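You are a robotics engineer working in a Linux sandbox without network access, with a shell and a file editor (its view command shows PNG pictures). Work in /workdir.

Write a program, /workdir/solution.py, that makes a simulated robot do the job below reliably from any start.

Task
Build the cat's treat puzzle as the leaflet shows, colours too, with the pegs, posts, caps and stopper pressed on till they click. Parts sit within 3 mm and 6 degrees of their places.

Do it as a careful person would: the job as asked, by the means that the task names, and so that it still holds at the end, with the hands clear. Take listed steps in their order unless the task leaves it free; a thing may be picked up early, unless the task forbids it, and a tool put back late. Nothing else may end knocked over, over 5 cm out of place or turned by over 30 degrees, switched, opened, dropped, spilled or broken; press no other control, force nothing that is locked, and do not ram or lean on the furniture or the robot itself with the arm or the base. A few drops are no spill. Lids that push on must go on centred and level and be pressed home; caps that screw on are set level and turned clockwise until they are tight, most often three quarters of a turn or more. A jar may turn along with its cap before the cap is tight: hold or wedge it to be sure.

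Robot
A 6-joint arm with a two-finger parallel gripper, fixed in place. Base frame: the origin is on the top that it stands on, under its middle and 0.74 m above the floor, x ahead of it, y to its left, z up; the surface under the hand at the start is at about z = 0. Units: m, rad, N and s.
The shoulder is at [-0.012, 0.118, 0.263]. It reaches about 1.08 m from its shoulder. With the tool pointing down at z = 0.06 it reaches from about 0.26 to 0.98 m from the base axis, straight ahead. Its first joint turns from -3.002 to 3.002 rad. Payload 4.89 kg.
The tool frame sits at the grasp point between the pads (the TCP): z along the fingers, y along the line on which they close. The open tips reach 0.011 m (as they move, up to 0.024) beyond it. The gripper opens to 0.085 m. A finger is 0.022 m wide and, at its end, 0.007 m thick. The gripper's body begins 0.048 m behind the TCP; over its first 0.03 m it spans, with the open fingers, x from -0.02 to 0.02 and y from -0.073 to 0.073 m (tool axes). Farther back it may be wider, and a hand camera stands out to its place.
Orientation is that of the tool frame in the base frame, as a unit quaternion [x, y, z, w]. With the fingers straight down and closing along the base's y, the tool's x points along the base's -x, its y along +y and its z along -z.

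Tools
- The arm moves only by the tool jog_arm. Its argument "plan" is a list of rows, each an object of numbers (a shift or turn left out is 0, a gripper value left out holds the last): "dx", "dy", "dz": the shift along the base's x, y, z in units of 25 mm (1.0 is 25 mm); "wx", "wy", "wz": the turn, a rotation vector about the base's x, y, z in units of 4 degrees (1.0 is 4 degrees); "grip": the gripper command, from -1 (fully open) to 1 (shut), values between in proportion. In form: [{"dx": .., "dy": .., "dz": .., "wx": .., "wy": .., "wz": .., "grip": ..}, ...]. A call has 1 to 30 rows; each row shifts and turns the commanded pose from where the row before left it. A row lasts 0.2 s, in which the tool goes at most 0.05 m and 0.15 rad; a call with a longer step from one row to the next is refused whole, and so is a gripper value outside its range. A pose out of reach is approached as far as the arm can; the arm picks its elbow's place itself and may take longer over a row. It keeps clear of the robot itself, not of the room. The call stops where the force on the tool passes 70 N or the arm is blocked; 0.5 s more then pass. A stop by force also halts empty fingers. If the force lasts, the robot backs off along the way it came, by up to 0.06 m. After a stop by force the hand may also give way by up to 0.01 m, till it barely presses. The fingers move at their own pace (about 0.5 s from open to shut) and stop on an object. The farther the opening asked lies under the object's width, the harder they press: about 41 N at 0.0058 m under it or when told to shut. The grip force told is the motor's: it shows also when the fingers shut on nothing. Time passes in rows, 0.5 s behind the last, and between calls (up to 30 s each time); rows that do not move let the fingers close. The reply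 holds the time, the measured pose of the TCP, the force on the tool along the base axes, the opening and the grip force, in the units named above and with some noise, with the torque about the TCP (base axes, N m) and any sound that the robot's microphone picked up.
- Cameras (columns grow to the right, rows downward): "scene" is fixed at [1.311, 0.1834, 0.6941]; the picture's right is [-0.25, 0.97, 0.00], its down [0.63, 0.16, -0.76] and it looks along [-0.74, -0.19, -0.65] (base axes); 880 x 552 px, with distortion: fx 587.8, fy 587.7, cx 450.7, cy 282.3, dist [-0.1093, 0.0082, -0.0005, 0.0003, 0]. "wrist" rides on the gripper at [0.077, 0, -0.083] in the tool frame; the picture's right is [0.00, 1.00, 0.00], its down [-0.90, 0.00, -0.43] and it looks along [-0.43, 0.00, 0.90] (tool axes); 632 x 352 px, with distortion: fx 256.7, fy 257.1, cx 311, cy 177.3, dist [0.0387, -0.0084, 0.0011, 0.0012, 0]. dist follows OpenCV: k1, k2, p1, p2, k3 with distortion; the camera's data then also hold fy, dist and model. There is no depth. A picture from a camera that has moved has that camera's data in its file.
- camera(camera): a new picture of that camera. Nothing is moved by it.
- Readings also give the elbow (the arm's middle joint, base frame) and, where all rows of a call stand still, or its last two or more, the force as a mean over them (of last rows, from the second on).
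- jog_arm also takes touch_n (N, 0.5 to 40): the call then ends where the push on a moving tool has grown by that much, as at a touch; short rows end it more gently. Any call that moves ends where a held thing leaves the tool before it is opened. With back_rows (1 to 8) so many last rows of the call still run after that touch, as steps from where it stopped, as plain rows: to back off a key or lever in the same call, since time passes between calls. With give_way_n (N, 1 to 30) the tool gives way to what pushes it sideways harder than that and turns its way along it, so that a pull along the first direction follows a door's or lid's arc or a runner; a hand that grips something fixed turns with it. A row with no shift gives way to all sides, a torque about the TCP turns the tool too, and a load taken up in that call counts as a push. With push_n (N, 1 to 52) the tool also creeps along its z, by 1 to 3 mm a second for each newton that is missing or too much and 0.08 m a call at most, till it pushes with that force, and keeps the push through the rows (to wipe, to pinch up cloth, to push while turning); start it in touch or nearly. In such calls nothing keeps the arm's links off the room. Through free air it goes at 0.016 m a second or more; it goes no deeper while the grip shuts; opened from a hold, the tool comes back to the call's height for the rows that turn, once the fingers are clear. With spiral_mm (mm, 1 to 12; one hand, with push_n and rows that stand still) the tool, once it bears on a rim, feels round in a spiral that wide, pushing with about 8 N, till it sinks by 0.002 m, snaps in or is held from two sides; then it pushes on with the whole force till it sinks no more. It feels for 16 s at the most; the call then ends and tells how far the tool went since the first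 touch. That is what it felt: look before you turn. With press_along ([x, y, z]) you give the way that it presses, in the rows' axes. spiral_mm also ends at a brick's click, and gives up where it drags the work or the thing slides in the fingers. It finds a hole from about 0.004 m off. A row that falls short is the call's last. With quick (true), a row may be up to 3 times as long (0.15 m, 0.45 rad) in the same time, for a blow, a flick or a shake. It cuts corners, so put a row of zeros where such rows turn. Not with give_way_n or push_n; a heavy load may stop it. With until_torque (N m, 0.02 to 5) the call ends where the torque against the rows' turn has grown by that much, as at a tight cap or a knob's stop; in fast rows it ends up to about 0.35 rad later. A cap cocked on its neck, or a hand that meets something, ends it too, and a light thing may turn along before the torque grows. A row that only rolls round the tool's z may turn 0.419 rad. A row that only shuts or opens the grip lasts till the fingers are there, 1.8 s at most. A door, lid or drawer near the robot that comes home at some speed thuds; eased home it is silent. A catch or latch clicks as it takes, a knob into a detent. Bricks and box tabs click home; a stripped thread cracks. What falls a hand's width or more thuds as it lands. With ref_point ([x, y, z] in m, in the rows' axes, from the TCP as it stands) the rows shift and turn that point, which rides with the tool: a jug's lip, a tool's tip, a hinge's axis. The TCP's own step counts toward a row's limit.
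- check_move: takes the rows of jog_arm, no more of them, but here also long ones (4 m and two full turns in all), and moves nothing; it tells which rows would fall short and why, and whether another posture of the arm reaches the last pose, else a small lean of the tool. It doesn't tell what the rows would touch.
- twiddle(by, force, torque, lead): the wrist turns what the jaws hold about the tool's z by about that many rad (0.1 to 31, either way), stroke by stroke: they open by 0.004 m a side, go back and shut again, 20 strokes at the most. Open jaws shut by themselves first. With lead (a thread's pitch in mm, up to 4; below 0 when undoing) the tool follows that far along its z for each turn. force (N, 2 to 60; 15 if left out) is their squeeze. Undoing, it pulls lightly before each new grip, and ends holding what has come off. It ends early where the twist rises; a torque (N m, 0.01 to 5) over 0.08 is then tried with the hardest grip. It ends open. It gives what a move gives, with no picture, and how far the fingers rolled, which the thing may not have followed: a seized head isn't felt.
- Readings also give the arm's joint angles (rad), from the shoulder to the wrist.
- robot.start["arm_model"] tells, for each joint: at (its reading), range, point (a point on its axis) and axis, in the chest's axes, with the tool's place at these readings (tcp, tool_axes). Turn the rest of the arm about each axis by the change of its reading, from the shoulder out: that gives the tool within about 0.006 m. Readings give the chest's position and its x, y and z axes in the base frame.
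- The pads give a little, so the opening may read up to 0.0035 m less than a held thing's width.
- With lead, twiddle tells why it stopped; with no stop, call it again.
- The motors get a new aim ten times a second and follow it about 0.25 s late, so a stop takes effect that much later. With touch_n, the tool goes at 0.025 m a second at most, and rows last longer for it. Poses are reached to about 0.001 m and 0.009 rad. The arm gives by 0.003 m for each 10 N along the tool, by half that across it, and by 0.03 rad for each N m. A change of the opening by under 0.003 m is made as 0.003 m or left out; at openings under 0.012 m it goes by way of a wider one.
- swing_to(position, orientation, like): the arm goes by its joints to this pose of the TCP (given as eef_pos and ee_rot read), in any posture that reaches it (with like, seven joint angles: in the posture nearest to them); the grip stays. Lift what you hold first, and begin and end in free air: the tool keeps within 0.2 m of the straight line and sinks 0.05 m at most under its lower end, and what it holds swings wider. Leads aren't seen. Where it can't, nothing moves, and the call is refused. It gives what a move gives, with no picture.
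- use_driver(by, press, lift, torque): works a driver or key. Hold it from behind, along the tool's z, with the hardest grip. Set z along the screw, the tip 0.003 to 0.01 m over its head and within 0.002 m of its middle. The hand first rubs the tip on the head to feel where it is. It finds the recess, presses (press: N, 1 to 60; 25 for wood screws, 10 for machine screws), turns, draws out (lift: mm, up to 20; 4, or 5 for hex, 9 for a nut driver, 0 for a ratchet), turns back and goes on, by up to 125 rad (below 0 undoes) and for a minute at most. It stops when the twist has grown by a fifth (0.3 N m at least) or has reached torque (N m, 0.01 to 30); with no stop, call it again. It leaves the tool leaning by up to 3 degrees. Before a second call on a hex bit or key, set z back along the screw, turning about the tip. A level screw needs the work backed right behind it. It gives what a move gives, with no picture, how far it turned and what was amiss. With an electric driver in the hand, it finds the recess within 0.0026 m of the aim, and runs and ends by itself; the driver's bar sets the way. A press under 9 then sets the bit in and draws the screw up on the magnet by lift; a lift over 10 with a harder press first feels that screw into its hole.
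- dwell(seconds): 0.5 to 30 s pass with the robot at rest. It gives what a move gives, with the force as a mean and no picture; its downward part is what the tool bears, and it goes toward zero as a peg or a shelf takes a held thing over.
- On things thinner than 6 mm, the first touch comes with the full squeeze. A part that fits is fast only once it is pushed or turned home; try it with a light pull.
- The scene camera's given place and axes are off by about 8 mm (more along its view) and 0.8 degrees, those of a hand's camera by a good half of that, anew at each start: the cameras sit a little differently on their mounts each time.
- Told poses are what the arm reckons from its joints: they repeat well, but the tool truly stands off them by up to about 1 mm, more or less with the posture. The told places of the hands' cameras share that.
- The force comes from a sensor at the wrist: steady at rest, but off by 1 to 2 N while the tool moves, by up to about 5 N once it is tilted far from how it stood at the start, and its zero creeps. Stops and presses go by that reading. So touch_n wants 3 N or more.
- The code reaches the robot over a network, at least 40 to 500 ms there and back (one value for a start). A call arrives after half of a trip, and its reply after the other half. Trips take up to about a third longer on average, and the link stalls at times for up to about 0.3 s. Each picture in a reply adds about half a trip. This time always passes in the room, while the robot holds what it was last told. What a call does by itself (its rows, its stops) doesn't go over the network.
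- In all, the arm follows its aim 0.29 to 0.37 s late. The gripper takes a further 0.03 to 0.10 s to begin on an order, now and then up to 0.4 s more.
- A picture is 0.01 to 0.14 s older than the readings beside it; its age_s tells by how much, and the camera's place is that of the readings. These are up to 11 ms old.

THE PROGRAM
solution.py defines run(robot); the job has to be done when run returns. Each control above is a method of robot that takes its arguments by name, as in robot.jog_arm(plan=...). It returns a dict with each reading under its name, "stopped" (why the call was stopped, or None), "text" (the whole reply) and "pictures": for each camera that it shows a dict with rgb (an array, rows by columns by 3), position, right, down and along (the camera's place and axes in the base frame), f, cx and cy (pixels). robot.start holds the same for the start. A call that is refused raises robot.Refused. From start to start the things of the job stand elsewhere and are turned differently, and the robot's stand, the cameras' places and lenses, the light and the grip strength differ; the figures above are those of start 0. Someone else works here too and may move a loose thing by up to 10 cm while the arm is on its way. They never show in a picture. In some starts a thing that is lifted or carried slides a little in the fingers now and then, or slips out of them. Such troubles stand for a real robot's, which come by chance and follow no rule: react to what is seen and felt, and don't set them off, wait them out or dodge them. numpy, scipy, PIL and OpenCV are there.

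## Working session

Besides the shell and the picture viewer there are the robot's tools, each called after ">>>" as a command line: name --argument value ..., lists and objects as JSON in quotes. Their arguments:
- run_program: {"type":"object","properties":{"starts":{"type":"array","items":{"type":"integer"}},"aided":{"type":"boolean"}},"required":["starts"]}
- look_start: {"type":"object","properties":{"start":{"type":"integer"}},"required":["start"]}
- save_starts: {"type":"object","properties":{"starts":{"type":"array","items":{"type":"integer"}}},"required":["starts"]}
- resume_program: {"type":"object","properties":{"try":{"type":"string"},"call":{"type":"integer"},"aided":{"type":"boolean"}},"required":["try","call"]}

Start 0 reads:
clock: 0.0
eef_pos: [0.4783, 0.4129, 0.2721]
ee_rot: [0.0, 1.0, 0.0, 0.0]
ft_force: [0.0, 0.0, 0.0]
ft_torque: [0.0, 0.0, 0.0]
width: 0.0851
finger_force: 0.1
joint angles: [0.548, 0.271, 0.0, 1.716, 1.986, 1.571, 0.548]
elbow: [0.1531, 0.0651, 0.6731]
chest position: [0.0, -0.0001, 0.263]
chest axes: [[1.0, 0.0002, 0.0], [-0.0002, 1.0, 0.0], [0.0, 0.0, 1.0]]
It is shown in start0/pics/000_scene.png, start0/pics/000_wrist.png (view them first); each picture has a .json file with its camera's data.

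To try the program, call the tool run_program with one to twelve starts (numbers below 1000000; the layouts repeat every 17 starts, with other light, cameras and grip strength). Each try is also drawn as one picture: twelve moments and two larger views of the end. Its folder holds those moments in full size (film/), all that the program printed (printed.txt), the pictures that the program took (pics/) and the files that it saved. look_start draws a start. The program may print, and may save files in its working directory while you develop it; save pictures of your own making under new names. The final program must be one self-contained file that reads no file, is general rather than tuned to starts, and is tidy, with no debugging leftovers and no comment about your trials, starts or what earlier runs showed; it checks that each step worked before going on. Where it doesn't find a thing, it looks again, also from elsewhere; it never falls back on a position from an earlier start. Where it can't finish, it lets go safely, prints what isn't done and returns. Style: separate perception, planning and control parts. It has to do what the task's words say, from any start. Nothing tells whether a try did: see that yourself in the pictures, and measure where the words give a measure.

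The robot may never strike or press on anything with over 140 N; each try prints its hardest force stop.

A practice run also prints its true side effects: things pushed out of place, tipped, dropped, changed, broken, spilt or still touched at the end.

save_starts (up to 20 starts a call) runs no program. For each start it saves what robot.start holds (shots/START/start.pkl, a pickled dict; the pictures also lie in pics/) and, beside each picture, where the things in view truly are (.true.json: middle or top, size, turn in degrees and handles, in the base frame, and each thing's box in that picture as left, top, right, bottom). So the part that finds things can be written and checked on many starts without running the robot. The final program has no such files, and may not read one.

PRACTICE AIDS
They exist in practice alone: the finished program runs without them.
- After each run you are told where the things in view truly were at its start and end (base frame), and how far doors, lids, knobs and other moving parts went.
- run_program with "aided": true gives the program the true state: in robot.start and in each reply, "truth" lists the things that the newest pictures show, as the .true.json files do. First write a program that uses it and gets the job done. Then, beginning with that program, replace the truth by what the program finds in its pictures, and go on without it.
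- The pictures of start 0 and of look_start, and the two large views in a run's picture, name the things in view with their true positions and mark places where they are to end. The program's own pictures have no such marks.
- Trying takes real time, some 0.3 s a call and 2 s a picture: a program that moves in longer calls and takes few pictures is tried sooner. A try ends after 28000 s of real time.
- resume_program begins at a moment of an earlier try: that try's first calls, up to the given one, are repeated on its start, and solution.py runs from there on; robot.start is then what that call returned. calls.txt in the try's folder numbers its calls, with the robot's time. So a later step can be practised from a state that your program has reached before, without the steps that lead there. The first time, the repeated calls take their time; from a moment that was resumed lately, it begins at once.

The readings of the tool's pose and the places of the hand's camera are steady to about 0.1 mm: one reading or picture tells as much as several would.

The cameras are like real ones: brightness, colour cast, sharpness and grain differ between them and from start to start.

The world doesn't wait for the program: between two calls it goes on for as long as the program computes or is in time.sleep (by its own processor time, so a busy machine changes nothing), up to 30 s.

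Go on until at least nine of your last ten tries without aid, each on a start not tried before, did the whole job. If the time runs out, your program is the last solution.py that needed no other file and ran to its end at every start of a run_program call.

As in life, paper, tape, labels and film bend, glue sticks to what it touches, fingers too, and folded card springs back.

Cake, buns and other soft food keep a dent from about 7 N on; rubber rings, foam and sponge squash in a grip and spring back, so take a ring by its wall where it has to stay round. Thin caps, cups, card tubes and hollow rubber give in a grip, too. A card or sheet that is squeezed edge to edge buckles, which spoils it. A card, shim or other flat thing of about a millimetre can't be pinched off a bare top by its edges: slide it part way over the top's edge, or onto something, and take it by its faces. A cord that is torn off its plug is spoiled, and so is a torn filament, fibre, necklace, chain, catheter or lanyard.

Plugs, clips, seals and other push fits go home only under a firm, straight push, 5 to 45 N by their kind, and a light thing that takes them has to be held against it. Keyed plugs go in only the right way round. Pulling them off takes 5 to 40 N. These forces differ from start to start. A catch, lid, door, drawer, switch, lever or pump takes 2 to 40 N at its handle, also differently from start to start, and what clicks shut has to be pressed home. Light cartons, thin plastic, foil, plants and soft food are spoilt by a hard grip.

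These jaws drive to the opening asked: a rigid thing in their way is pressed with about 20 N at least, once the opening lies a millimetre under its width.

```bash
cd /workdir; ls -laR . | head -50; cat start0/pics/*.json; nproc; free -g; python3 -V
```

```text
.:
total 16
drwxr-xr-x  4 agent agent 4096 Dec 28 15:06 .
drwxr-xr-x 22 root  root  4096 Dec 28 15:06 ..
drwxr-xr-x  2 agent agent 4096 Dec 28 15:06 pics
drwxr-xr-x  3 agent agent 4096 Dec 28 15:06 start0

./pics:
total 8
drwxr-xr-x 2 agent agent 4096 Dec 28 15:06 .
drwxr-xr-x 4 agent agent 4096 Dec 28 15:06 ..

./start0:
total 12
drwxr-xr-x 3 agent agent 4096 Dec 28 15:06 .
drwxr-xr-x 4 agent agent 4096 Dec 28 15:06 ..
drwxr-xr-x 2 agent agent 4096 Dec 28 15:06 pics

./start0/pics:
total 920
drwxr-xr-x 2 agent agent   4096 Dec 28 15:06 .
drwxr-xr-x 3 agent agent   4096 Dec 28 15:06 ..
-rw-r--r-- 1 agent agent    274 Jan  1  1970 000_scene.json
-rw-r--r-- 1 agent agent 628734 Jan  1  1970 000_scene.png
-rw-r--r-- 1 agent agent    273 Jan  1  1970 000_wrist.json
-rw-r--r-- 1 agent agent 293371 Jan  1  1970 000_wrist.png
{"position": [1.311, 0.1834, 0.6941], "right": [-0.2508, 0.968, 0.0], "down": [0.6264, 0.1623, -0.7625], "along": [-0.7381, -0.1912, -0.647], "f": 587.8, "cx": 450.7, "cy": 282.3, "fy": 587.7, "dist": [-0.1093, 0.0082, -0.0005, 0.0003, 0], "model": "radial", "age_s": 0.024}{"position": [0.401, 0.4128, 0.3545], "right": [-0.0022, 1.0, -0.002], "down": [0.9031, 0.0029, 0.4295], "along": [0.4295, -0.0008, -0.9031], "f": 256.7, "cx": 311.0, "cy": 177.3, "fy": 257.1, "dist": [0.0387, -0.0084, 0.0011, 0.0012, 0], "model": "radial", "age_s": 0.045}2
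               total        used        free      shared  buff/cache   available
Mem:               3           0           3           0           0           3
Swap:              0           0           0
Python 3.13.15
```

View /workdir/start0/pics/000_scene.png

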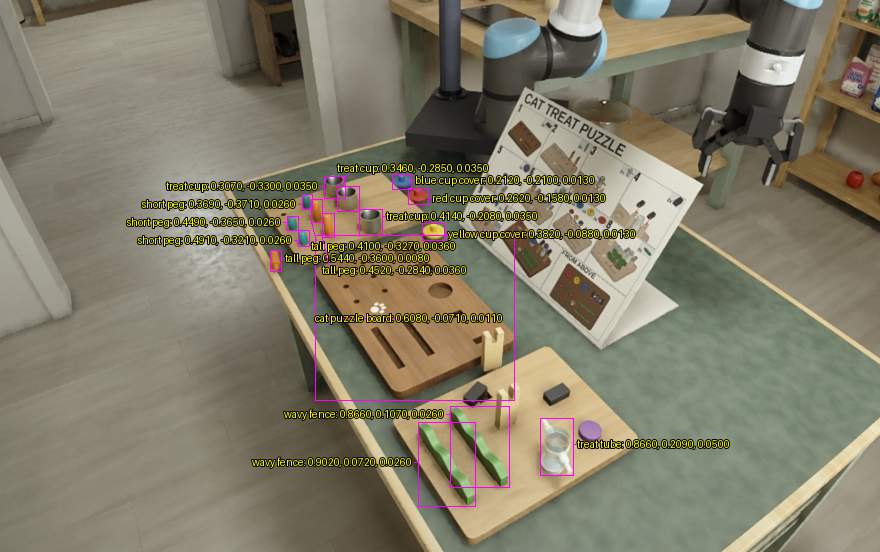

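View /workdir/start0/pics/000_wrist.png

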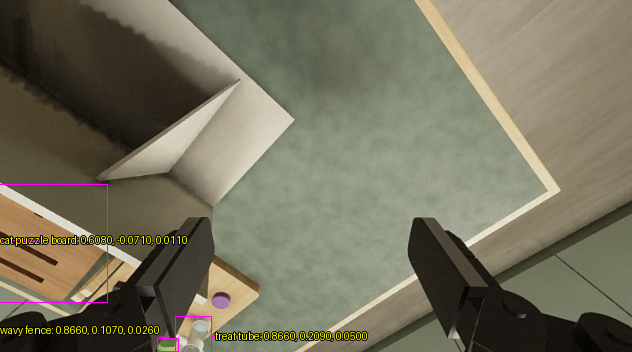

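>>> save_starts --starts '[0,1,2,3,4,5,6,7,8,9,10,11,12,13,14,15,16]'

```text
shots/0: start.pkl, pics/000_scene.true.json, pics/000_wrist.true.json
shots/1: start.pkl, pics/000_scene.true.json, pics/000_wrist.true.json
shots/2: start.pkl, pics/000_scene.true.json, pics/000_wrist.true.json
shots/3: start.pkl, pics/000_scene.true.json, pics/000_wrist.true.json
shots/4: start.pkl, pics/000_scene.true.json, pics/000_wrist.true.json
shots/5: start.pkl, pics/000_scene.true.json, pics/000_wrist.true.json
shots/6: start.pkl, pics/000_scene.true.json, pics/000_wrist.true.json
shots/7: start.pkl, pics/000_scene.true.json, pics/000_wrist.true.json
shots/8: start.pkl, pics/000_scene.true.json, pics/000_wrist.true.json
shots/9: start.pkl, pics/000_scene.true.json, pics/000_wrist.true.json
shots/10: start.pkl, pics/000_scene.true.json, pics/000_wrist.true.json
shots/11: start.pkl, pics/000_scene.true.json, pics/000_wrist.true.json
shots/12: start.pkl, pics/000_scene.true.json, pics/000_wrist.true.json
shots/13: start.pkl, pics/000_scene.true.json, pics/000_wrist.true.json
shots/14: start.pkl, pics/000_scene.true.json, pics/000_wrist.true.json
shots/15: start.pkl, pics/000_scene.true.json, pics/000_wrist.true.json
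shots/16: start.pkl, pics/000_scene.true.json, pics/000_wrist.true.json
```

```bash
cd /workdir; ls -la shots/0 shots/0/pics; cat shots/0/pics/000_scene.true.json; echo; python3 -c "
import pickle
d=pickle.load(open('shots/0/start.pkl','rb'))
for k,v in d.items():
    if k=='pictures':
        for c,p in v.items(): print(c,{a:(b if a!='rgb' else b.shape) for a,b in p.items()})
    else: print(k,v)
"; pip list 2>/dev/null
```

```text
shots/0:
total 2092
drwxr-xr-x  3 agent agent    4096 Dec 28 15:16 .
drwxr-xr-x 19 agent agent    4096 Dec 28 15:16 ..
drwxr-xr-x  2 agent agent    4096 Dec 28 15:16 pics
-rw-r--r--  1 agent agent 2127577 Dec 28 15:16 start.pkl

shots/0/pics:
total 944
drwxr-xr-x 2 agent agent   4096 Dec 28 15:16 .
drwxr-xr-x 3 agent agent   4096 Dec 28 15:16 ..
-rw-r--r-- 1 agent agent    274 Jan  1  1970 000_scene.json
-rw-r--r-- 1 agent agent 631177 Jan  1  1970 000_scene.png
-rw-r--r-- 1 agent agent   2770 Jan  1  1970 000_scene.true.json
-rw-r--r-- 1 agent agent    273 Jan  1  1970 000_wrist.json
-rw-r--r-- 1 agent agent 306011 Jan  1  1970 000_wrist.png
-rw-r--r-- 1 agent agent   2393 Jan  1  1970 000_wrist.true.json
{"time_s": 0.0, "things": [{"name": "cat puzzle board", "centre": [0.608, -0.071, 0.011], "size": [0.34, 0.22, 0.022], "yaw": 45.0, "tilt": 0, "foot_top_z": [0.0, 0.022], "box": [315, 235, 514, 400]}, {"name": "treat cup", "centre": [0.307, -0.33, 0.035], "size": [0.042, 0.042, 0.034], "yaw": 46.0, "tilt": 0, "foot_top_z": [0.018, 0.052], "box": [324, 176, 345, 198]}, {"name": "red cup cover", "centre": [0.262, -0.158, 0.013], "size": [0.044, 0.044, 0.026], "yaw": 115.0, "tilt": 0, "foot_top_z": [0.0, 0.026], "box": [408, 188, 428, 204]}, {"name": "treat cup", "centre": [0.346, -0.285, 0.035], "size": [0.042, 0.042, 0.034], "yaw": 145.0,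 "tilt": 0, "foot_top_z": [0.018, 0.052], "box": [337, 186, 359, 211]}, {"name": "yellow cup cover", "centre": [0.382, -0.088, 0.013], "size": [0.044, 0.044, 0.026], "yaw": -140.0, "tilt": 0, "foot_top_z": [0.0, 0.026], "box": [422, 223, 444, 240]}, {"name": "treat cup", "centre": [0.414, -0.208, 0.035], "size": [0.042, 0.042, 0.034], "yaw": -72.0, "tilt": 0, "foot_top_z": [0.018, 0.052], "box": [359, 209, 382, 235]}, {"name": "blue cup cover", "centre": [0.212, -0.21, 0.013], "size": [0.044, 0.044, 0.026], "yaw": -176.0, "tilt": 0, "foot_top_z": [0.0, 0.026], "box": [392, 174, 411, 189]}, {"name": "wavy fence", "centre": [0.902, 0.072, 0.026], "size": [0.128, 0.012, 0.04], "yaw": 45.0, "tilt": 0, "foot_top_z": [0.006, 0.046], "box": [418, 422, 475, 506]}, {"name": "wavy fence", "centre": [0.866, 0.107, 0.026], "size": [0.128, 0.012, 0.04], "yaw": 45.0, "tilt": 0, "foot_top_z": [0.006, 0.046], "box": [450, 406, 509, 487]}, {"name": "treat tube", "centre": [0.866, 0.209, 0.05], "size": [0.082, 0.032, 0.064], "yaw": 31.0, "tilt": 0, "foot_top_z": [0.018, 0.082], "box": [540, 418, 573, 475]}, {"name": "tall peg", "centre": [0.544, -0.36, 0.008], "size": [0.018, 0.018, 0.06], "yaw": -70.0, "tilt": 93, "foot_top_z": [-0.004, 0.021], "box": [270, 250, 281, 271]}, {"name": "short peg", "centre": [0.369, -0.371, 0.026], "size": [0.018, 0.018, 0.04], "yaw": 46.0, "tilt": 0, "foot_top_z": [0.006, 0.046], "box": [302, 194, 312, 209]}, {"name": "tall peg", "centre": [0.41, -0.327, 0.036], "size": [0.018, 0.018, 0.06], "yaw": 46.0, "tilt": 0, "foot_top_z": [0.006, 0.066], "box": [311, 199, 322, 222]}, {"name": "short peg", "centre": [0.449, -0.365, 0.026], "size": [0.018, 0.018, 0.04], "yaw": 46.0, "tilt": 0, "foot_top_z": [0.006, 0.046], "box": [287, 216, 298, 230]}, {"name": "tall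 peg", "centre": [0.452, -0.284, 0.036], "size": [0.018, 0.018, 0.06], "yaw": 46.0, "tilt": 0, "foot_top_z": [0.006, 0.066], "box": [322, 213, 334, 237]}, {"name": "short peg", "centre": [0.491, -0.321, 0.026], "size": [0.018, 0.018, 0.04], "yaw": 46.0, "tilt": 0, "foot_top_z": [0.006, 0.046], "box": [298, 230, 309, 246]}]}
stopped None
text clock: 0.0
eef_pos: [0.4783, 0.4129, 0.2721]
ee_rot: [0.0, 1.0, 0.0, 0.0]
ft_force: [0.0, 0.0, 0.0]
ft_torque: [0.0, 0.0, 0.0]
width: 0.0851
finger_force: 0.1
joint angles: [0.548, 0.271, 0.0, 1.716, 1.986, 1.571, 0.548]
elbow: [0.1531, 0.0651, 0.6731]
chest position: [0.0, -0.0001, 0.263]
chest axes: [[1.0, 0.0002, 0.0], [-0.0002, 1.0, 0.0], [0.0, 0.0, 1.0]]
clock 0.0
eef_pos [0.4783, 0.4129, 0.2721]
ee_rot [0.0, 1.0, 0.0, 0.0]
ft_force [0.0, 0.0, 0.0]
ft_torque [0.0, 0.0, 0.0]
width 0.0851
finger_force 0.1
joint angles [0.548, 0.271, 0.0, 1.716, 1.986, 1.571, 0.548]
elbow [0.1531, 0.0651, 0.6731]
chest position [0.0, -0.0001, 0.263]
chest axes [[1.0, 0.0002, 0.0], [-0.0002, 1.0, 0.0], [0.0, 0.0, 1.0]]
scene {'position': array([1.311 , 0.1834, 0.6941]), 'right': array([-0.2508,  0.968 ,  0.    ]), 'down': array([ 0.6264,  0.1623, -0.7625]), 'along': array([-0.7381, -0.1912, -0.647 ]), 'f': 587.8, 'cx': 450.7, 'cy': 282.3, 'fy': 587.7, 'dist': array([-0.1093,  0.0082, -0.0005,  0.0003,  0.    ]), 'model': 'radial', 'age_s': 0.024, 'rgb': (552, 880, 3)}
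wrist {'position': array([0.401 , 0.4128, 0.3545]), 'right': array([-0.0022,  1.    , -0.002 ]), 'down': array([0.9031, 0.0029, 0.4295]), 'along': array([ 4.295e-01, -8.000e-04, -9.031e-01]), 'f': 256.7, 'cx': 311.0, 'cy': 177.3, 'fy': 257.1, 'dist': array([ 0.0387, -0.0084,  0.0011,  0.0012,  0.    ]), 'model': 'radial', 'age_s': 0.045, 'rgb': (352, 632, 3)}
arm_model {'at': [0.54856, 0.27088, 0.0, 1.71566, 1.98618, 1.57062, 0.54838], 'range': [[-2.96706, 2.96706], [-1.65806, 1.95477], [0.0, 0.0], [0.03491, 2.86234], [-1.15192, 4.76475], [-2.96706, 2.96706], [-3.05433, 3.05433]], 'point': [[0.06, 0.0, 0.0], [-0.012, 0.1177, 0.0], [-0.012, 0.1177, 0.0], [0.1534, 0.0653, 0.4095], [0.4594, 0.2523, 0.2512], [0.3931, 0.3606, 0.2512], [0.4784, 0.4128, 0.1512]], 'axis': [[0.0, 0.0, 1.0], [-0.5215, 0.8533, 0.0], [0.0, 0.0, 0.0], [-0.5215, 0.8533, 0.0], [0.5215, -0.8533, 0.0], [-0.8533, -0.5215, 0.0003], [-0.0004, 0.0, -1.0]], 'slides': [False, False, False, False, False, False, False], 'tcp': [0.4784, 0.4128, 0.0092], 'tool_axes': [[-1.0, -0.0002, 0.0004], [-0.0002, 1.0, 0.0], [-0.0004, 0.0, -1.0]]}
```

```bash
cd /workdir; mkdir -p dev; python3 -c "
import pickle,cv2,numpy as np
ims=[]
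for s in range(17):
    d=pickle.load(open(f'shots/{s}/start.pkl','rb'))
    im=d['pictures']['scene']['rgb'][:,:,::-1].copy()
    cv2.putText(im,str(s),(10,40),0,1.3,(0,0,255),3)
    ims.append(im)
    p=d['pictures']['scene']
    print(s,im.shape,p['position'],p['along'],p['f'],d['eef_pos'],d['ee_rot'],d['pictures']['wrist']['rgb'].shape,d['pictures']['wrist']['f'],d['pictures']['wrist']['position'])
ims=[cv2.resize(i,(880,552)) for i in ims]
while len(ims)<20: ims.append(np.zeros_like(ims[0]))
for k in range(5):
    cv2.imwrite(f'dev/m{k}.png',np.vstack([np.hstack(ims[4*k:4*k+2]),np.hstack(ims[4*k+2:4*k+4])]))
d=pickle.load(open(f'shots/0/start.pkl','rb'))
im=d['pictures']['scene']['rgb'][:,:,::-1]
cv2.imwrite('dev/z.png',cv2.resize(im[70:360,450:720],None,fx=4,fy=4,interpolation=cv2.INTER_CUBIC))
"; python3 -c "import cv2,scipy,numpy,PIL;print(cv2.__version__,scipy.__version__,numpy.__version__,PIL.__version__)"; python3 -c "import torch"; python3 -c "import sklearn"; python3 -c "import matplotlib"; which gcc g++ cc
```

```text
0 (552, 880, 3) [1.311  0.1834 0.6941] [-0.7381 -0.1912 -0.647 ] 587.8 [0.4783, 0.4129, 0.2721] [0.0, 1.0, 0.0, 0.0] (352, 632, 3) 256.7 [0.401  0.4128 0.3545]
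1 (552, 880, 3) [ 1.1154 -0.8013  1.2006] [-0.5417  0.1966 -0.8173] 695.7 [0.0345, -0.5592, 0.2793] [0.001, 1.0, 0.001, 0.0] (352, 632, 3) 256.7 [-0.0429 -0.559   0.3616]
2 (552, 880, 3) [-0.1726 -0.8128  0.7141] [ 0.6639  0.3384 -0.6669] 558.5 [0.6234, -0.1624, 0.3294] [0.0, 1.0, 0.0, 0.0] (352, 632, 3) 256.7 [ 0.547  -0.1623  0.4117]
3 (552, 880, 3) [-0.2626 -0.8829  0.6695] [ 0.6929  0.3812 -0.6121] 584.5 [0.5429, -0.2696, 0.2572] [0.0, 1.0, 0.0, 0.0] (352, 632, 3) 256.7 [ 0.4658 -0.2692  0.3396]
4 (552, 880, 3) [1.2409 0.2363 0.8101] [-0.5821 -0.2907 -0.7594] 523.4 [0.5635, 0.2209, 0.3011] [0.0, 1.0, 0.0, 0.0] (352, 632, 3) 256.7 [0.4868 0.2214 0.3833]
5 (552, 880, 3) [0.9    0.1725 0.7597] [-0.3782 -0.6097 -0.6965] 578.3 [0.4457, -0.1367, 0.2742] [0.0, 1.0, 0.0, 0.0] (352, 632, 3) 256.7 [ 0.3689 -0.1366  0.3564]
6 (552, 880, 3) [ 1.4701 -0.9375  0.8182] [-0.7678  0.3159 -0.5574] 695.7 [0.0442, -0.5539, 0.3205] [0.001, 1.0, -0.001, 0.0] (352, 632, 3) 256.7 [-0.0326 -0.5536  0.403 ]
7 (552, 880, 3) [ 0.9803 -0.9201  0.7571] [-0.5784  0.4219 -0.6982] 590.1 [0.1685, -0.4331, 0.3256] [0.0, 1.0, 0.0, 0.0] (352, 632, 3) 256.7 [ 0.0918 -0.4335  0.4078]
8 (552, 880, 3) [-0.0631 -0.7456  0.9356] [ 0.479   0.2167 -0.8507] 560.1 [0.3232, -0.4172, 0.2765] [0.0, 1.0, 0.0, 0.0] (352, 632, 3) 256.7 [ 0.2462 -0.4168  0.3589]
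9 (552, 880, 3) [ 0.9934 -0.8812  0.7204] [-0.5729  0.4361 -0.694 ] 566.8 [0.4766, -0.0619, 0.2838] [0.0, 1.0, 0.001, 0.0] (352, 632, 3) 256.7 [ 0.3997 -0.0616  0.3659]
10 (552, 880, 3) [ 0.559  -0.7608  0.8323] [ 0.0883  0.6469 -0.7575] 544.9 [0.5596, 0.0285, 0.245] [0.0, 1.0, 0.0, 0.001] (352, 632, 3) 256.7 [0.4825 0.0281 0.3275]
11 (552, 880, 3) [ 1.3659 -0.8229  1.0289] [-0.6533  0.2517 -0.714 ] 695.7 [0.4714, -0.0549, 0.2491] [0.0, 1.0, 0.0, 0.0] (352, 632, 3) 256.7 [ 0.3945 -0.0554  0.3317]
12 (552, 880, 3) [ 0.9116 -1.1313  0.7196] [-0.4232  0.658  -0.6228] 613.6 [0.5316, -0.1576, 0.3521] [0.0, 1.0, 0.0, 0.0] (352, 632, 3) 256.7 [ 0.4547 -0.1575  0.4346]
13 (552, 880, 3) [ 0.8979 -0.8598  0.9245] [-0.4457  0.3297 -0.8323] 532.4 [0.096, -0.4455, 0.321] [0.001, 1.0, 0.0, -0.001] (352, 632, 3) 256.7 [ 0.0193 -0.4457  0.4033]
14 (552, 880, 3) [ 0.5546 -0.8565  0.6412] [ 0.0781  0.798  -0.5976] 607.5 [0.5007, -0.17, 0.3431] [0.0, 1.0, 0.0, 0.0] (352, 632, 3) 256.7 [ 0.4233 -0.1698  0.4256]
15 (552, 880, 3) [1.4011 0.0989 0.6234] [-0.8055 -0.1827 -0.5637] 582.0 [0.4341, -0.4625, 0.3493] [-0.001, 1.0, 0.0, 0.0] (352, 632, 3) 256.7 [ 0.3575 -0.4628  0.4317]
16 (552, 880, 3) [ 0.0085 -0.919   0.9136] [ 0.4134  0.3786 -0.8281] 564.2 [0.3689, -0.2497, 0.2597] [0.0, 1.0, 0.0, 0.0] (352, 632, 3) 256.7 [ 0.2917 -0.25    0.3422]
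4.12.0 1.16.1 2.3.5 12.3.0Traceback (most recent call last):
  File "<string>", line 1, in <module>
    import torch
ModuleNotFoundError: No module named 'torch'
Traceback (most recent call last):
  File "<string>", line 1, in <module>
    import sklearn
ModuleNotFoundError: No module named 'sklearn'
Traceback (most recent call last):
  File "<string>", line 1, in <module>
    import matplotlib
ModuleNotFoundError: No module named 'matplotlib'
which: no gcc in (/usr/local/sbin:/usr/local/bin:/usr/sbin:/usr/bin:/sbin:/bin)
which: no g++ in (/usr/local/sbin:/usr/local/bin:/usr/sbin:/usr/bin:/sbin:/bin)
which: no cc in (/usr/local/sbin:/usr/local/bin:/usr/sbin:/usr/bin:/sbin:/bin)
```

View /workdir/dev/z.png

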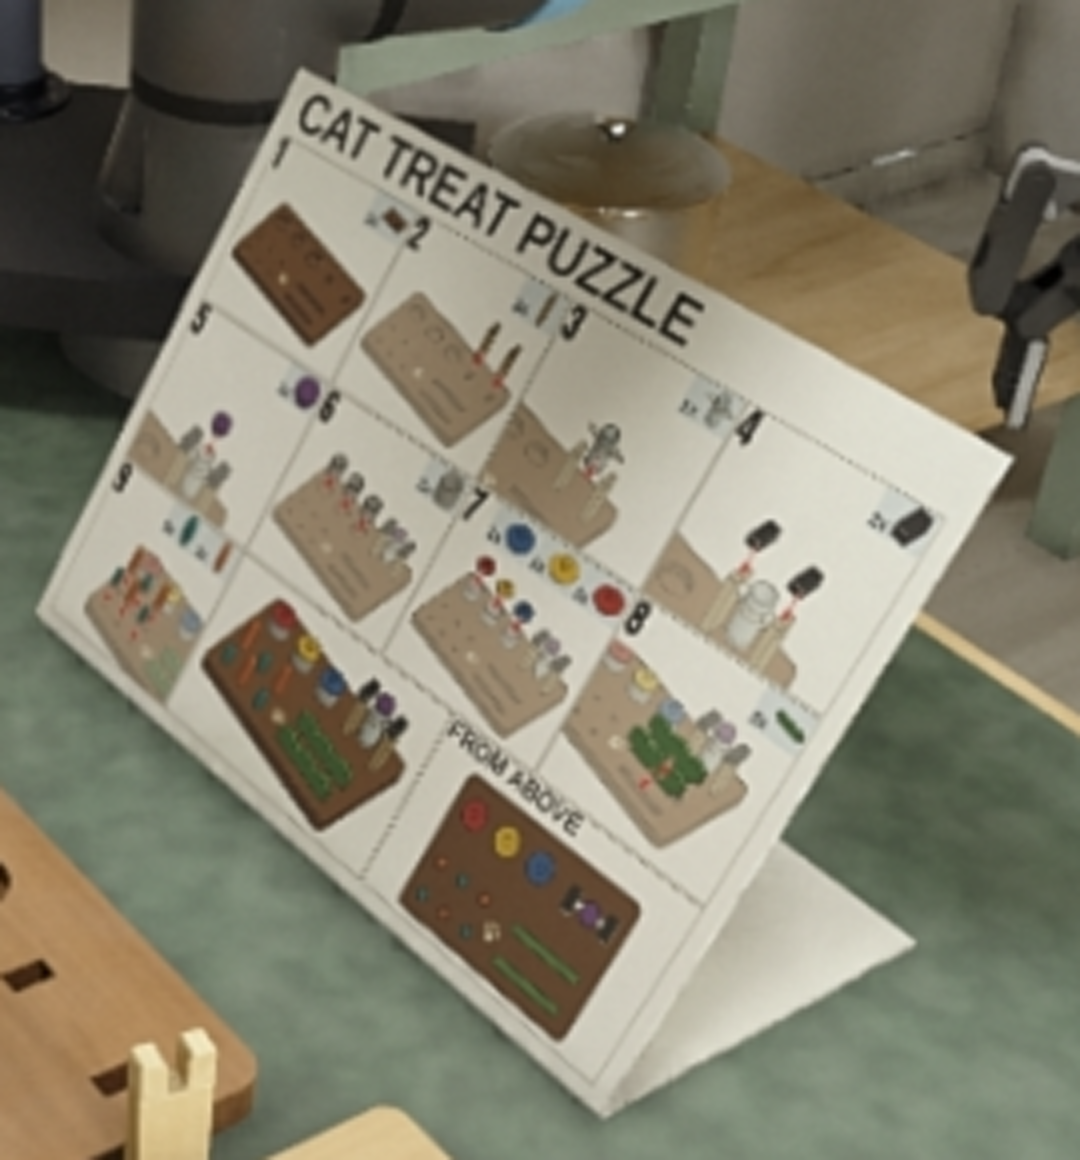

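View /workdir/dev/m0.png

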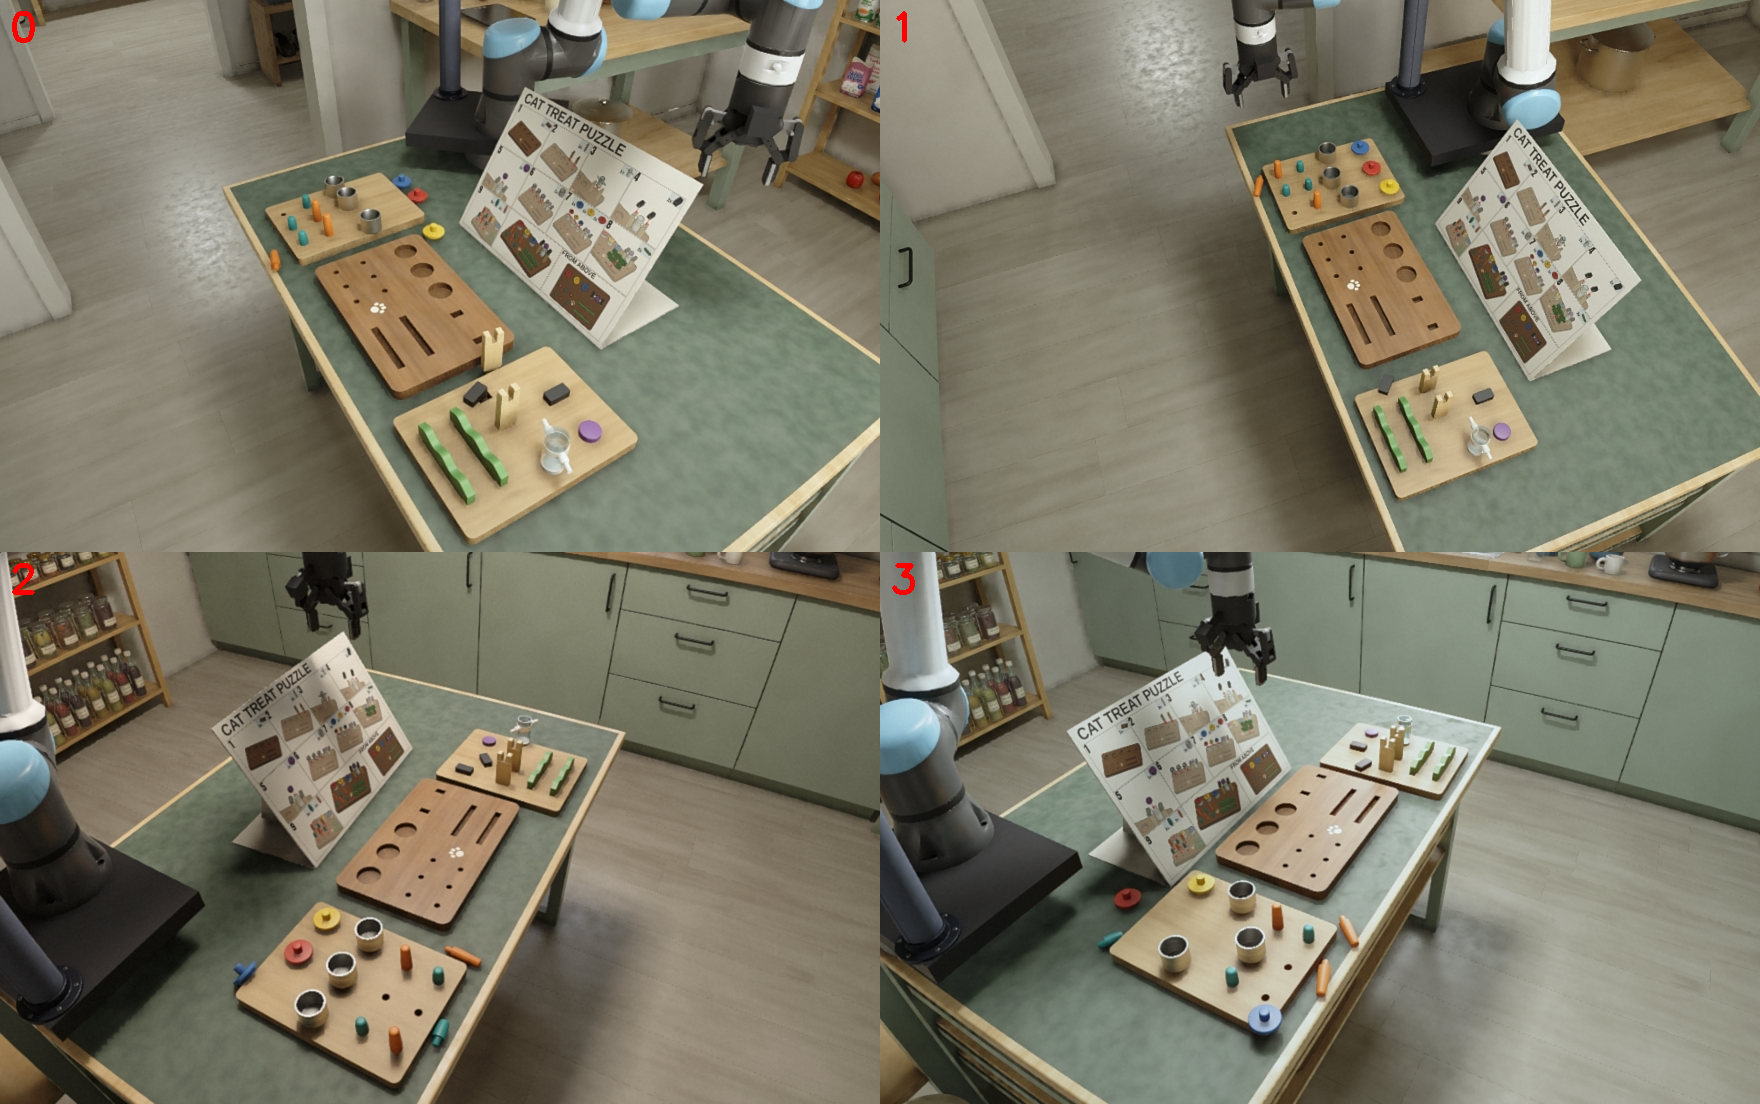

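View /workdir/dev/m1.png

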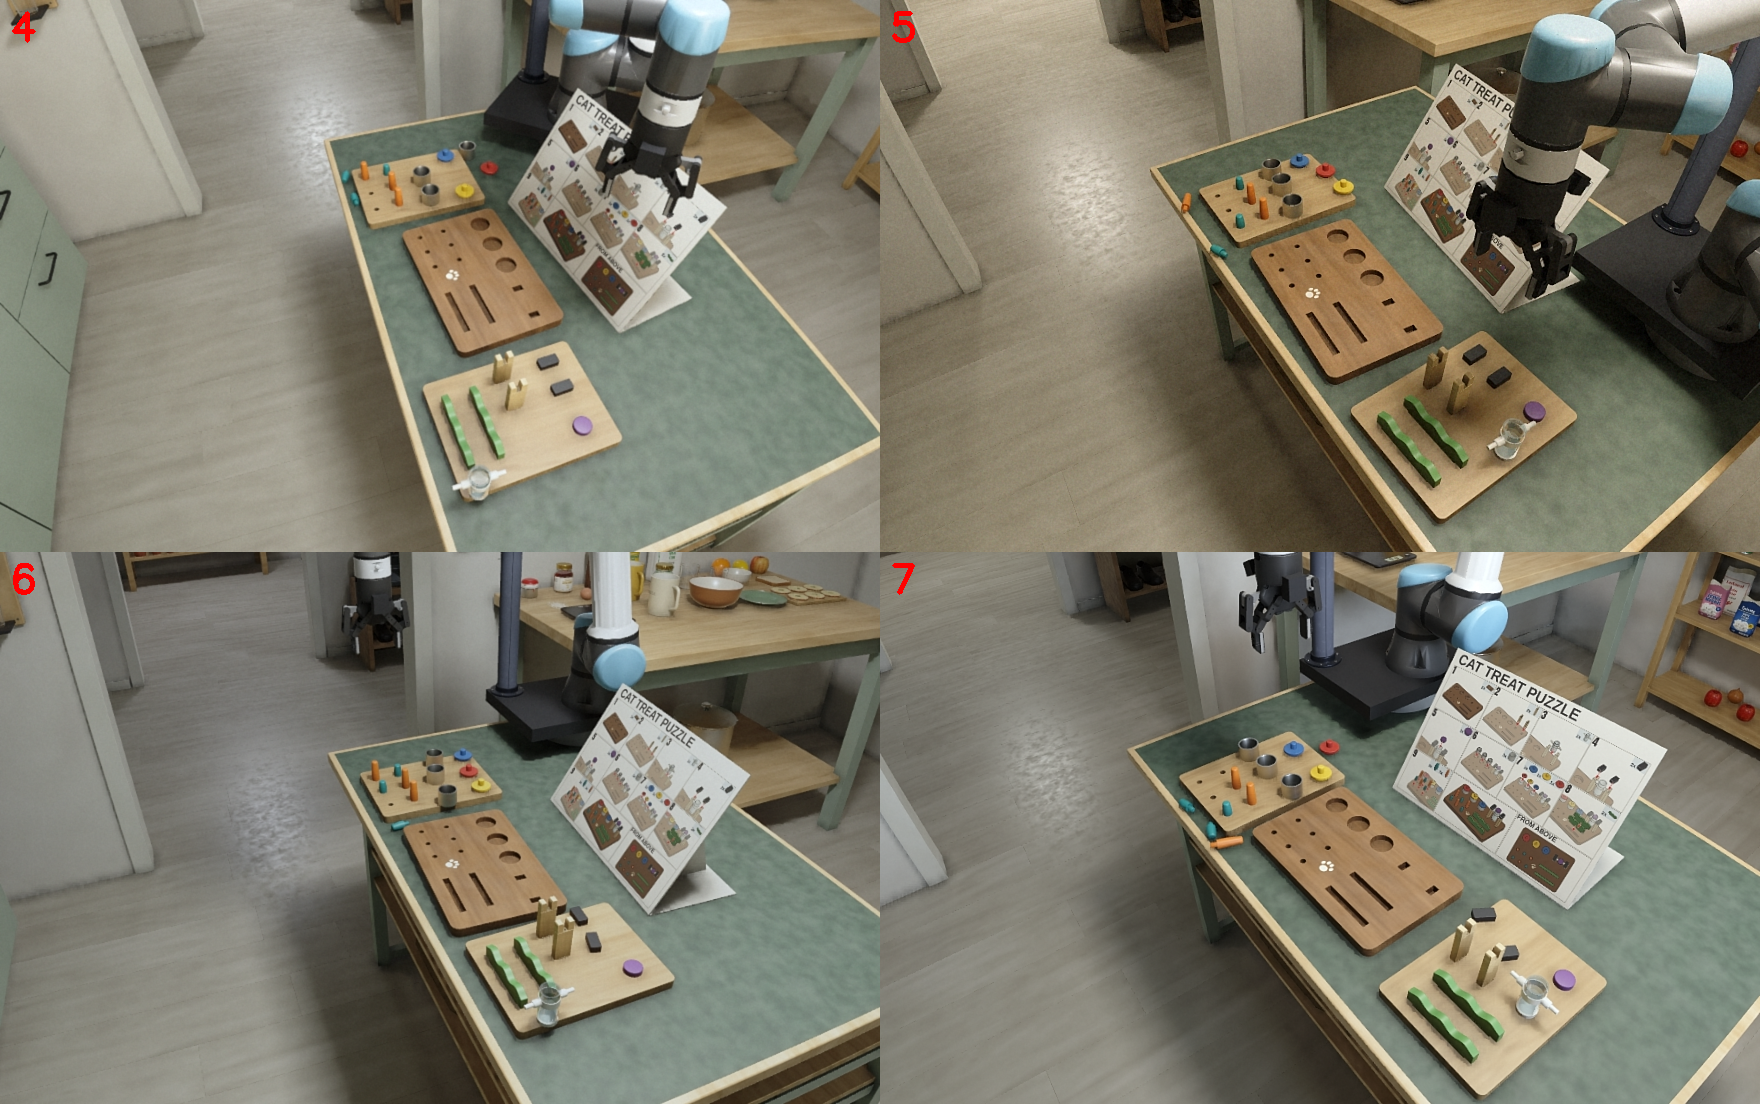

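View /workdir/dev/m2.png

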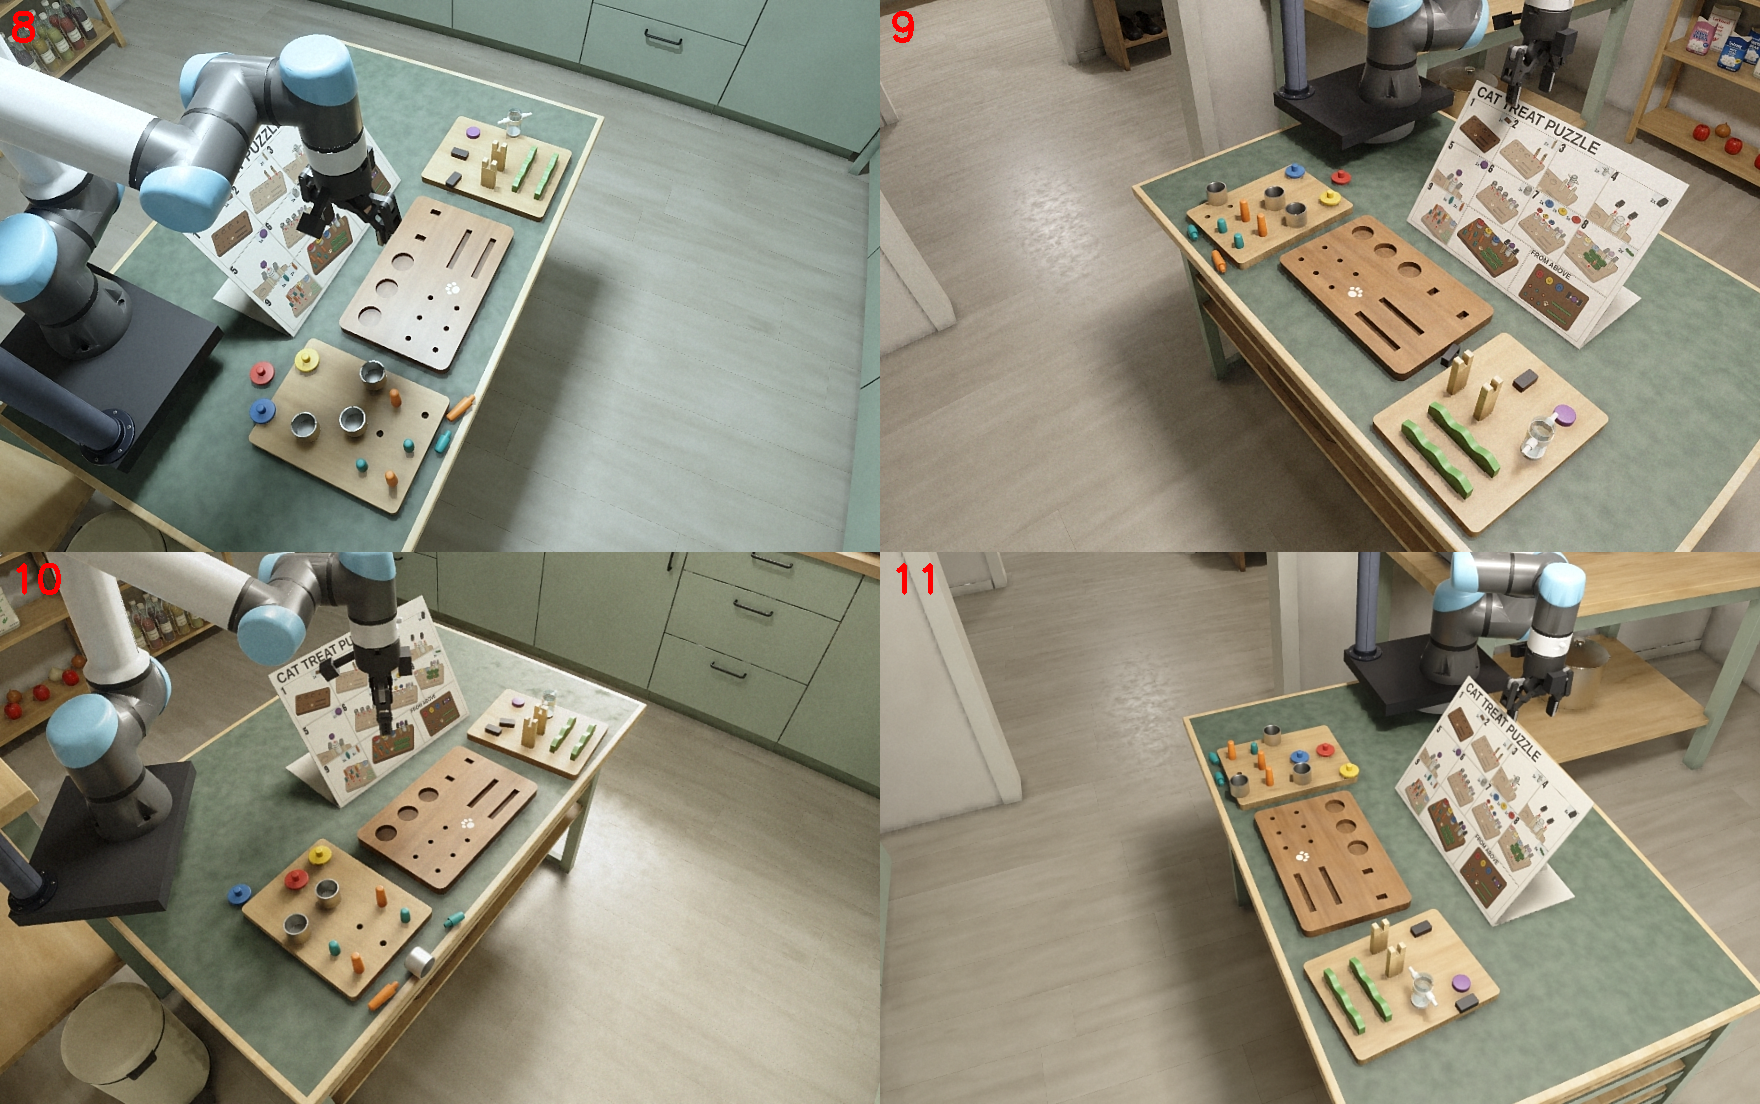

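View /workdir/dev/m3.png

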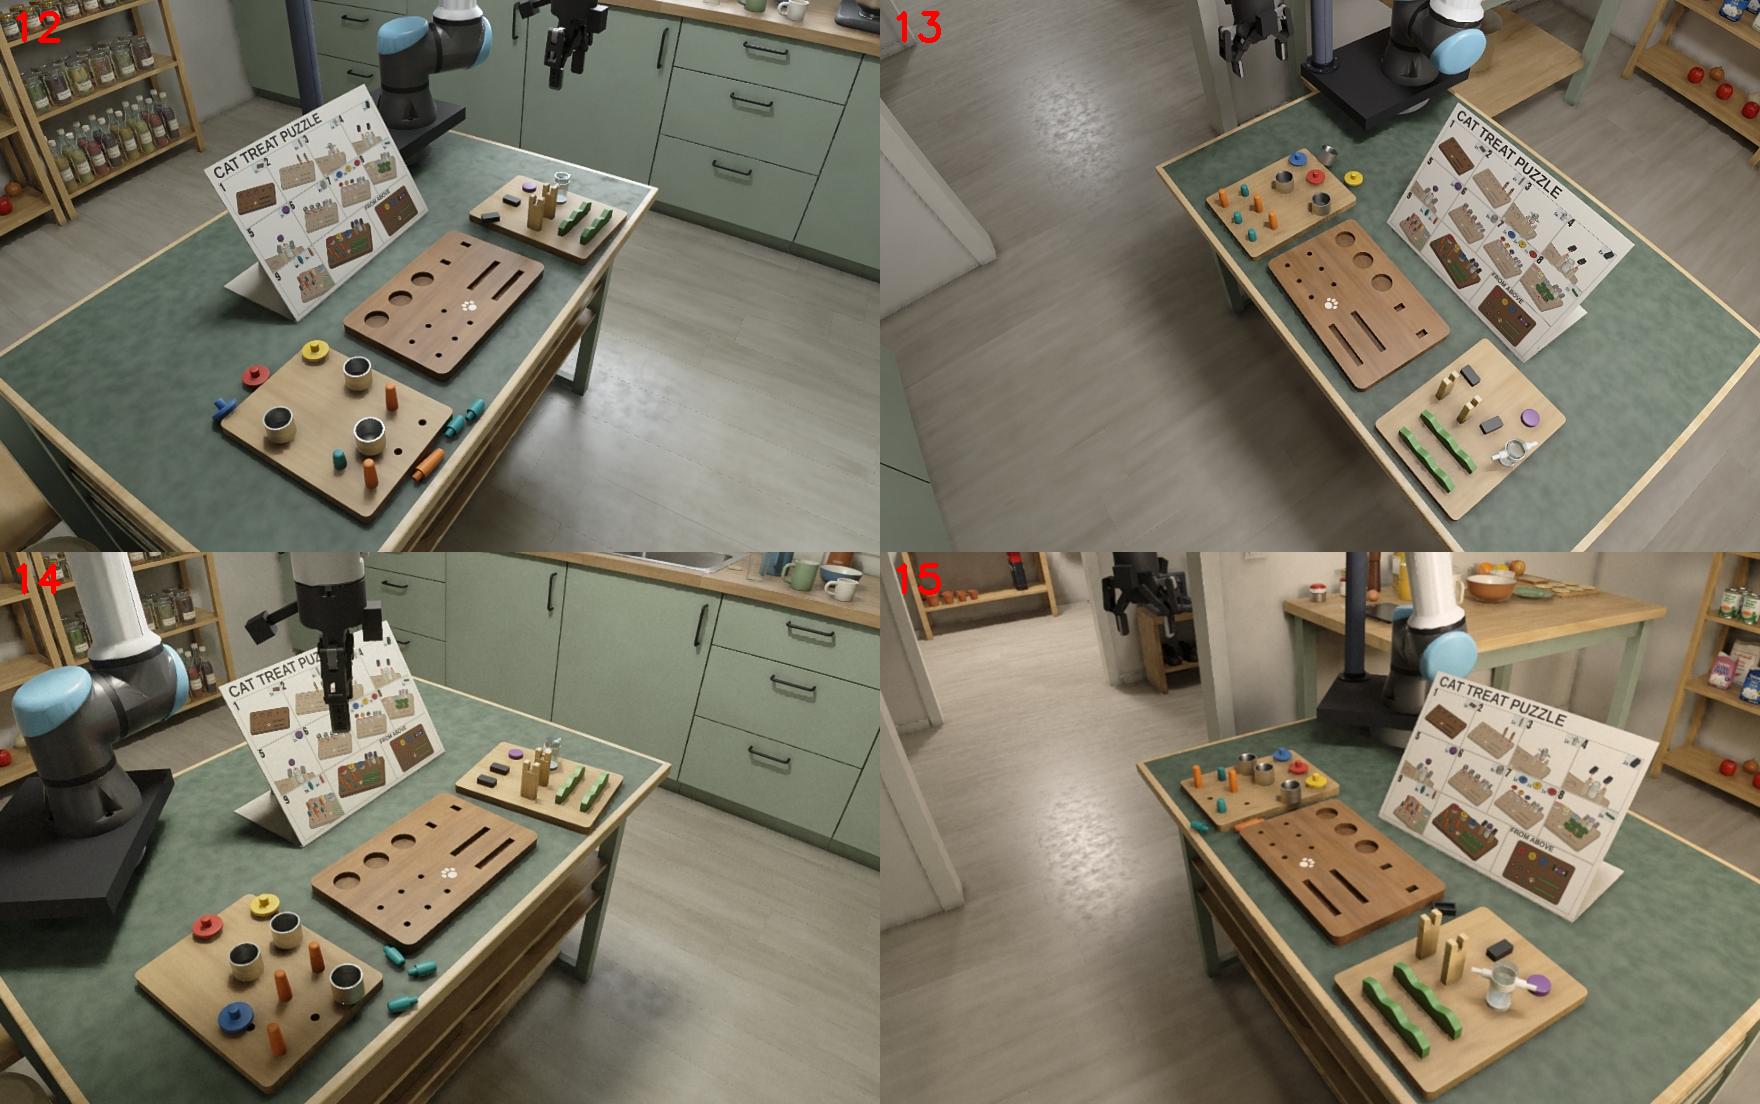

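```bash
cd /workdir; cat > dev/tr.py <<'E'
import json,numpy as np,sys
for s in sys.argv[1:]:
    T={}
    for c in ('scene',):
        t=json.load(open(f'shots/{s}/pics/000_{c}.true.json'))['things']
    b=[x for x in t if 'board' in x['name']][0]
    a=np.radians(b['yaw']);R=np.array([[np.cos(a),np.sin(a)],[-np.sin(a),np.cos(a)]])
    print('==',s,b['centre'],b['yaw'],b['size'],len(t))
    o=[]
    for x in t:
        if x is b: continue
        p=R@(np.array(x['centre'][:2])-b['centre'][:2])
        if x['tilt']>1 or abs(x['foot_top_z'][0]-(0.006 if ('peg' in x['name'] or 'fence' in x['name']) else 0.018))>0.002:
            o.append(f"{x['name']}({p[0]*1e3:.0f},{p[1]*1e3:.0f},{x['centre'][2]*1e3:.0f} t{x['tilt']})")
    print('  ',' '.join(o))
E
python3 dev/tr.py $(seq 0 16)
```

```text
== 0 [0.608, -0.071, 0.011] 45.0 [0.34, 0.22, 0.022] 16
   red cup cover(-306,183,13 t0) yellow cup cover(-172,148,13 t0) blue cup cover(-378,182,13 t0) tall peg(-250,-159,8 t93)
== 1 [0.375, -0.434, 0.011] 2.0 [0.34, 0.22, 0.022] 16
   tall peg(-364,-141,8 t93)
== 2 [0.492, -0.438, 0.011] 2.0 [0.34, 0.22, 0.022] 16
   blue cup cover(-383,130,21 t51) tall peg(-204,-152,8 t93) short peg(-336,-177,9 t90)
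== 3 [0.492, -0.448, 0.011] 1.0 [0.34, 0.22, 0.022] 16
   red cup cover(-317,177,13 t0) tall peg(-212,-176,8 t93) tall peg(-309,-184,8 t93) short peg(-400,137,9 t90)
== 4 [0.583, -0.031, 0.011] 49.0 [0.34, 0.22, 0.022] 16
   treat cup(-396,149,17 t0) red cup cover(-319,176,13 t0) short peg(-427,-169,9 t90) short peg(-332,-170,9 t90)
== 5 [0.502, -0.423, 0.011] 86.0 [0.34, 0.22, 0.022] 16
   tall peg(-395,-164,8 t93) short peg(-211,-156,9 t90)
== 6 [0.49, -0.502, 0.011] -3.0 [0.34, 0.22, 0.022] 16
   short peg(-194,-105,9 t90)
== 7 [0.419, -0.466, 0.011] 1.0 [0.34, 0.22, 0.022] 16
   red cup cover(-304,176,13 t0) tall peg(-181,-155,8 t93) short peg(-226,-162,9 t90) short peg(-318,-165,9 t90)
== 8 [0.435, -0.477, 0.011] 0.0 [0.34, 0.22, 0.022] 16
   red cup cover(-304,188,13 t0) tall peg(-213,-159,8 t93) short peg(-279,-156,9 t90)
== 9 [0.482, -0.387, 0.011] 0.0 [0.34, 0.22, 0.022] 16
   red cup cover(-318,158,13 t0) tall peg(-242,-192,8 t93) short peg(-349,-191,9 t90)
== 10 [0.671, -0.013, 0.011] 44.0 [0.34, 0.22, 0.022] 16
   treat cup(-302,-169,21 t90) blue cup cover(-399,186,13 t0) tall peg(-378,-156,8 t93) short peg(-197,-160,9 t90)
== 11 [0.483, -0.488, 0.011] 0.0 [0.34, 0.22, 0.022] 16
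   short peg(-319,-144,9 t90) short peg(-398,-138,9 t90)
== 12 [0.46, -0.429, 0.011] 88.0 [0.34, 0.22, 0.022] 16
   red cup cover(-332,143,13 t0) blue cup cover(-409,129,20 t45) tall peg(-306,-180,8 t93) short peg(-232,-172,9 t90) short peg(-190,-180,9 t90)
== 13 [0.479, -0.499, 0.011] -3.0 [0.34, 0.22, 0.022] 16
   treat cup(-358,166,25 t32) yellow cup cover(-274,186,13 t0)
== 14 [0.608, -0.071, 0.011] 45.0 [0.34, 0.22, 0.022] 16
   short peg(-180,-141,9 t90) short peg(-187,-95,9 t90) short peg(-239,-160,9 t90)
== 15 [0.608, -0.071, 0.011] 45.0 [0.34, 0.22, 0.022] 16
   short peg(-236,-158,9 t90) tall peg(-191,-75,8 t93)
== 16 [0.476, -0.485, 0.011] -172.0 [0.34, 0.22, 0.022] 16
   yellow cup cover(232,-224,13 t0) blue cup cover(371,-221,20 t42) tall peg(333,97,8 t93) short peg(283,126,9 t90)
```

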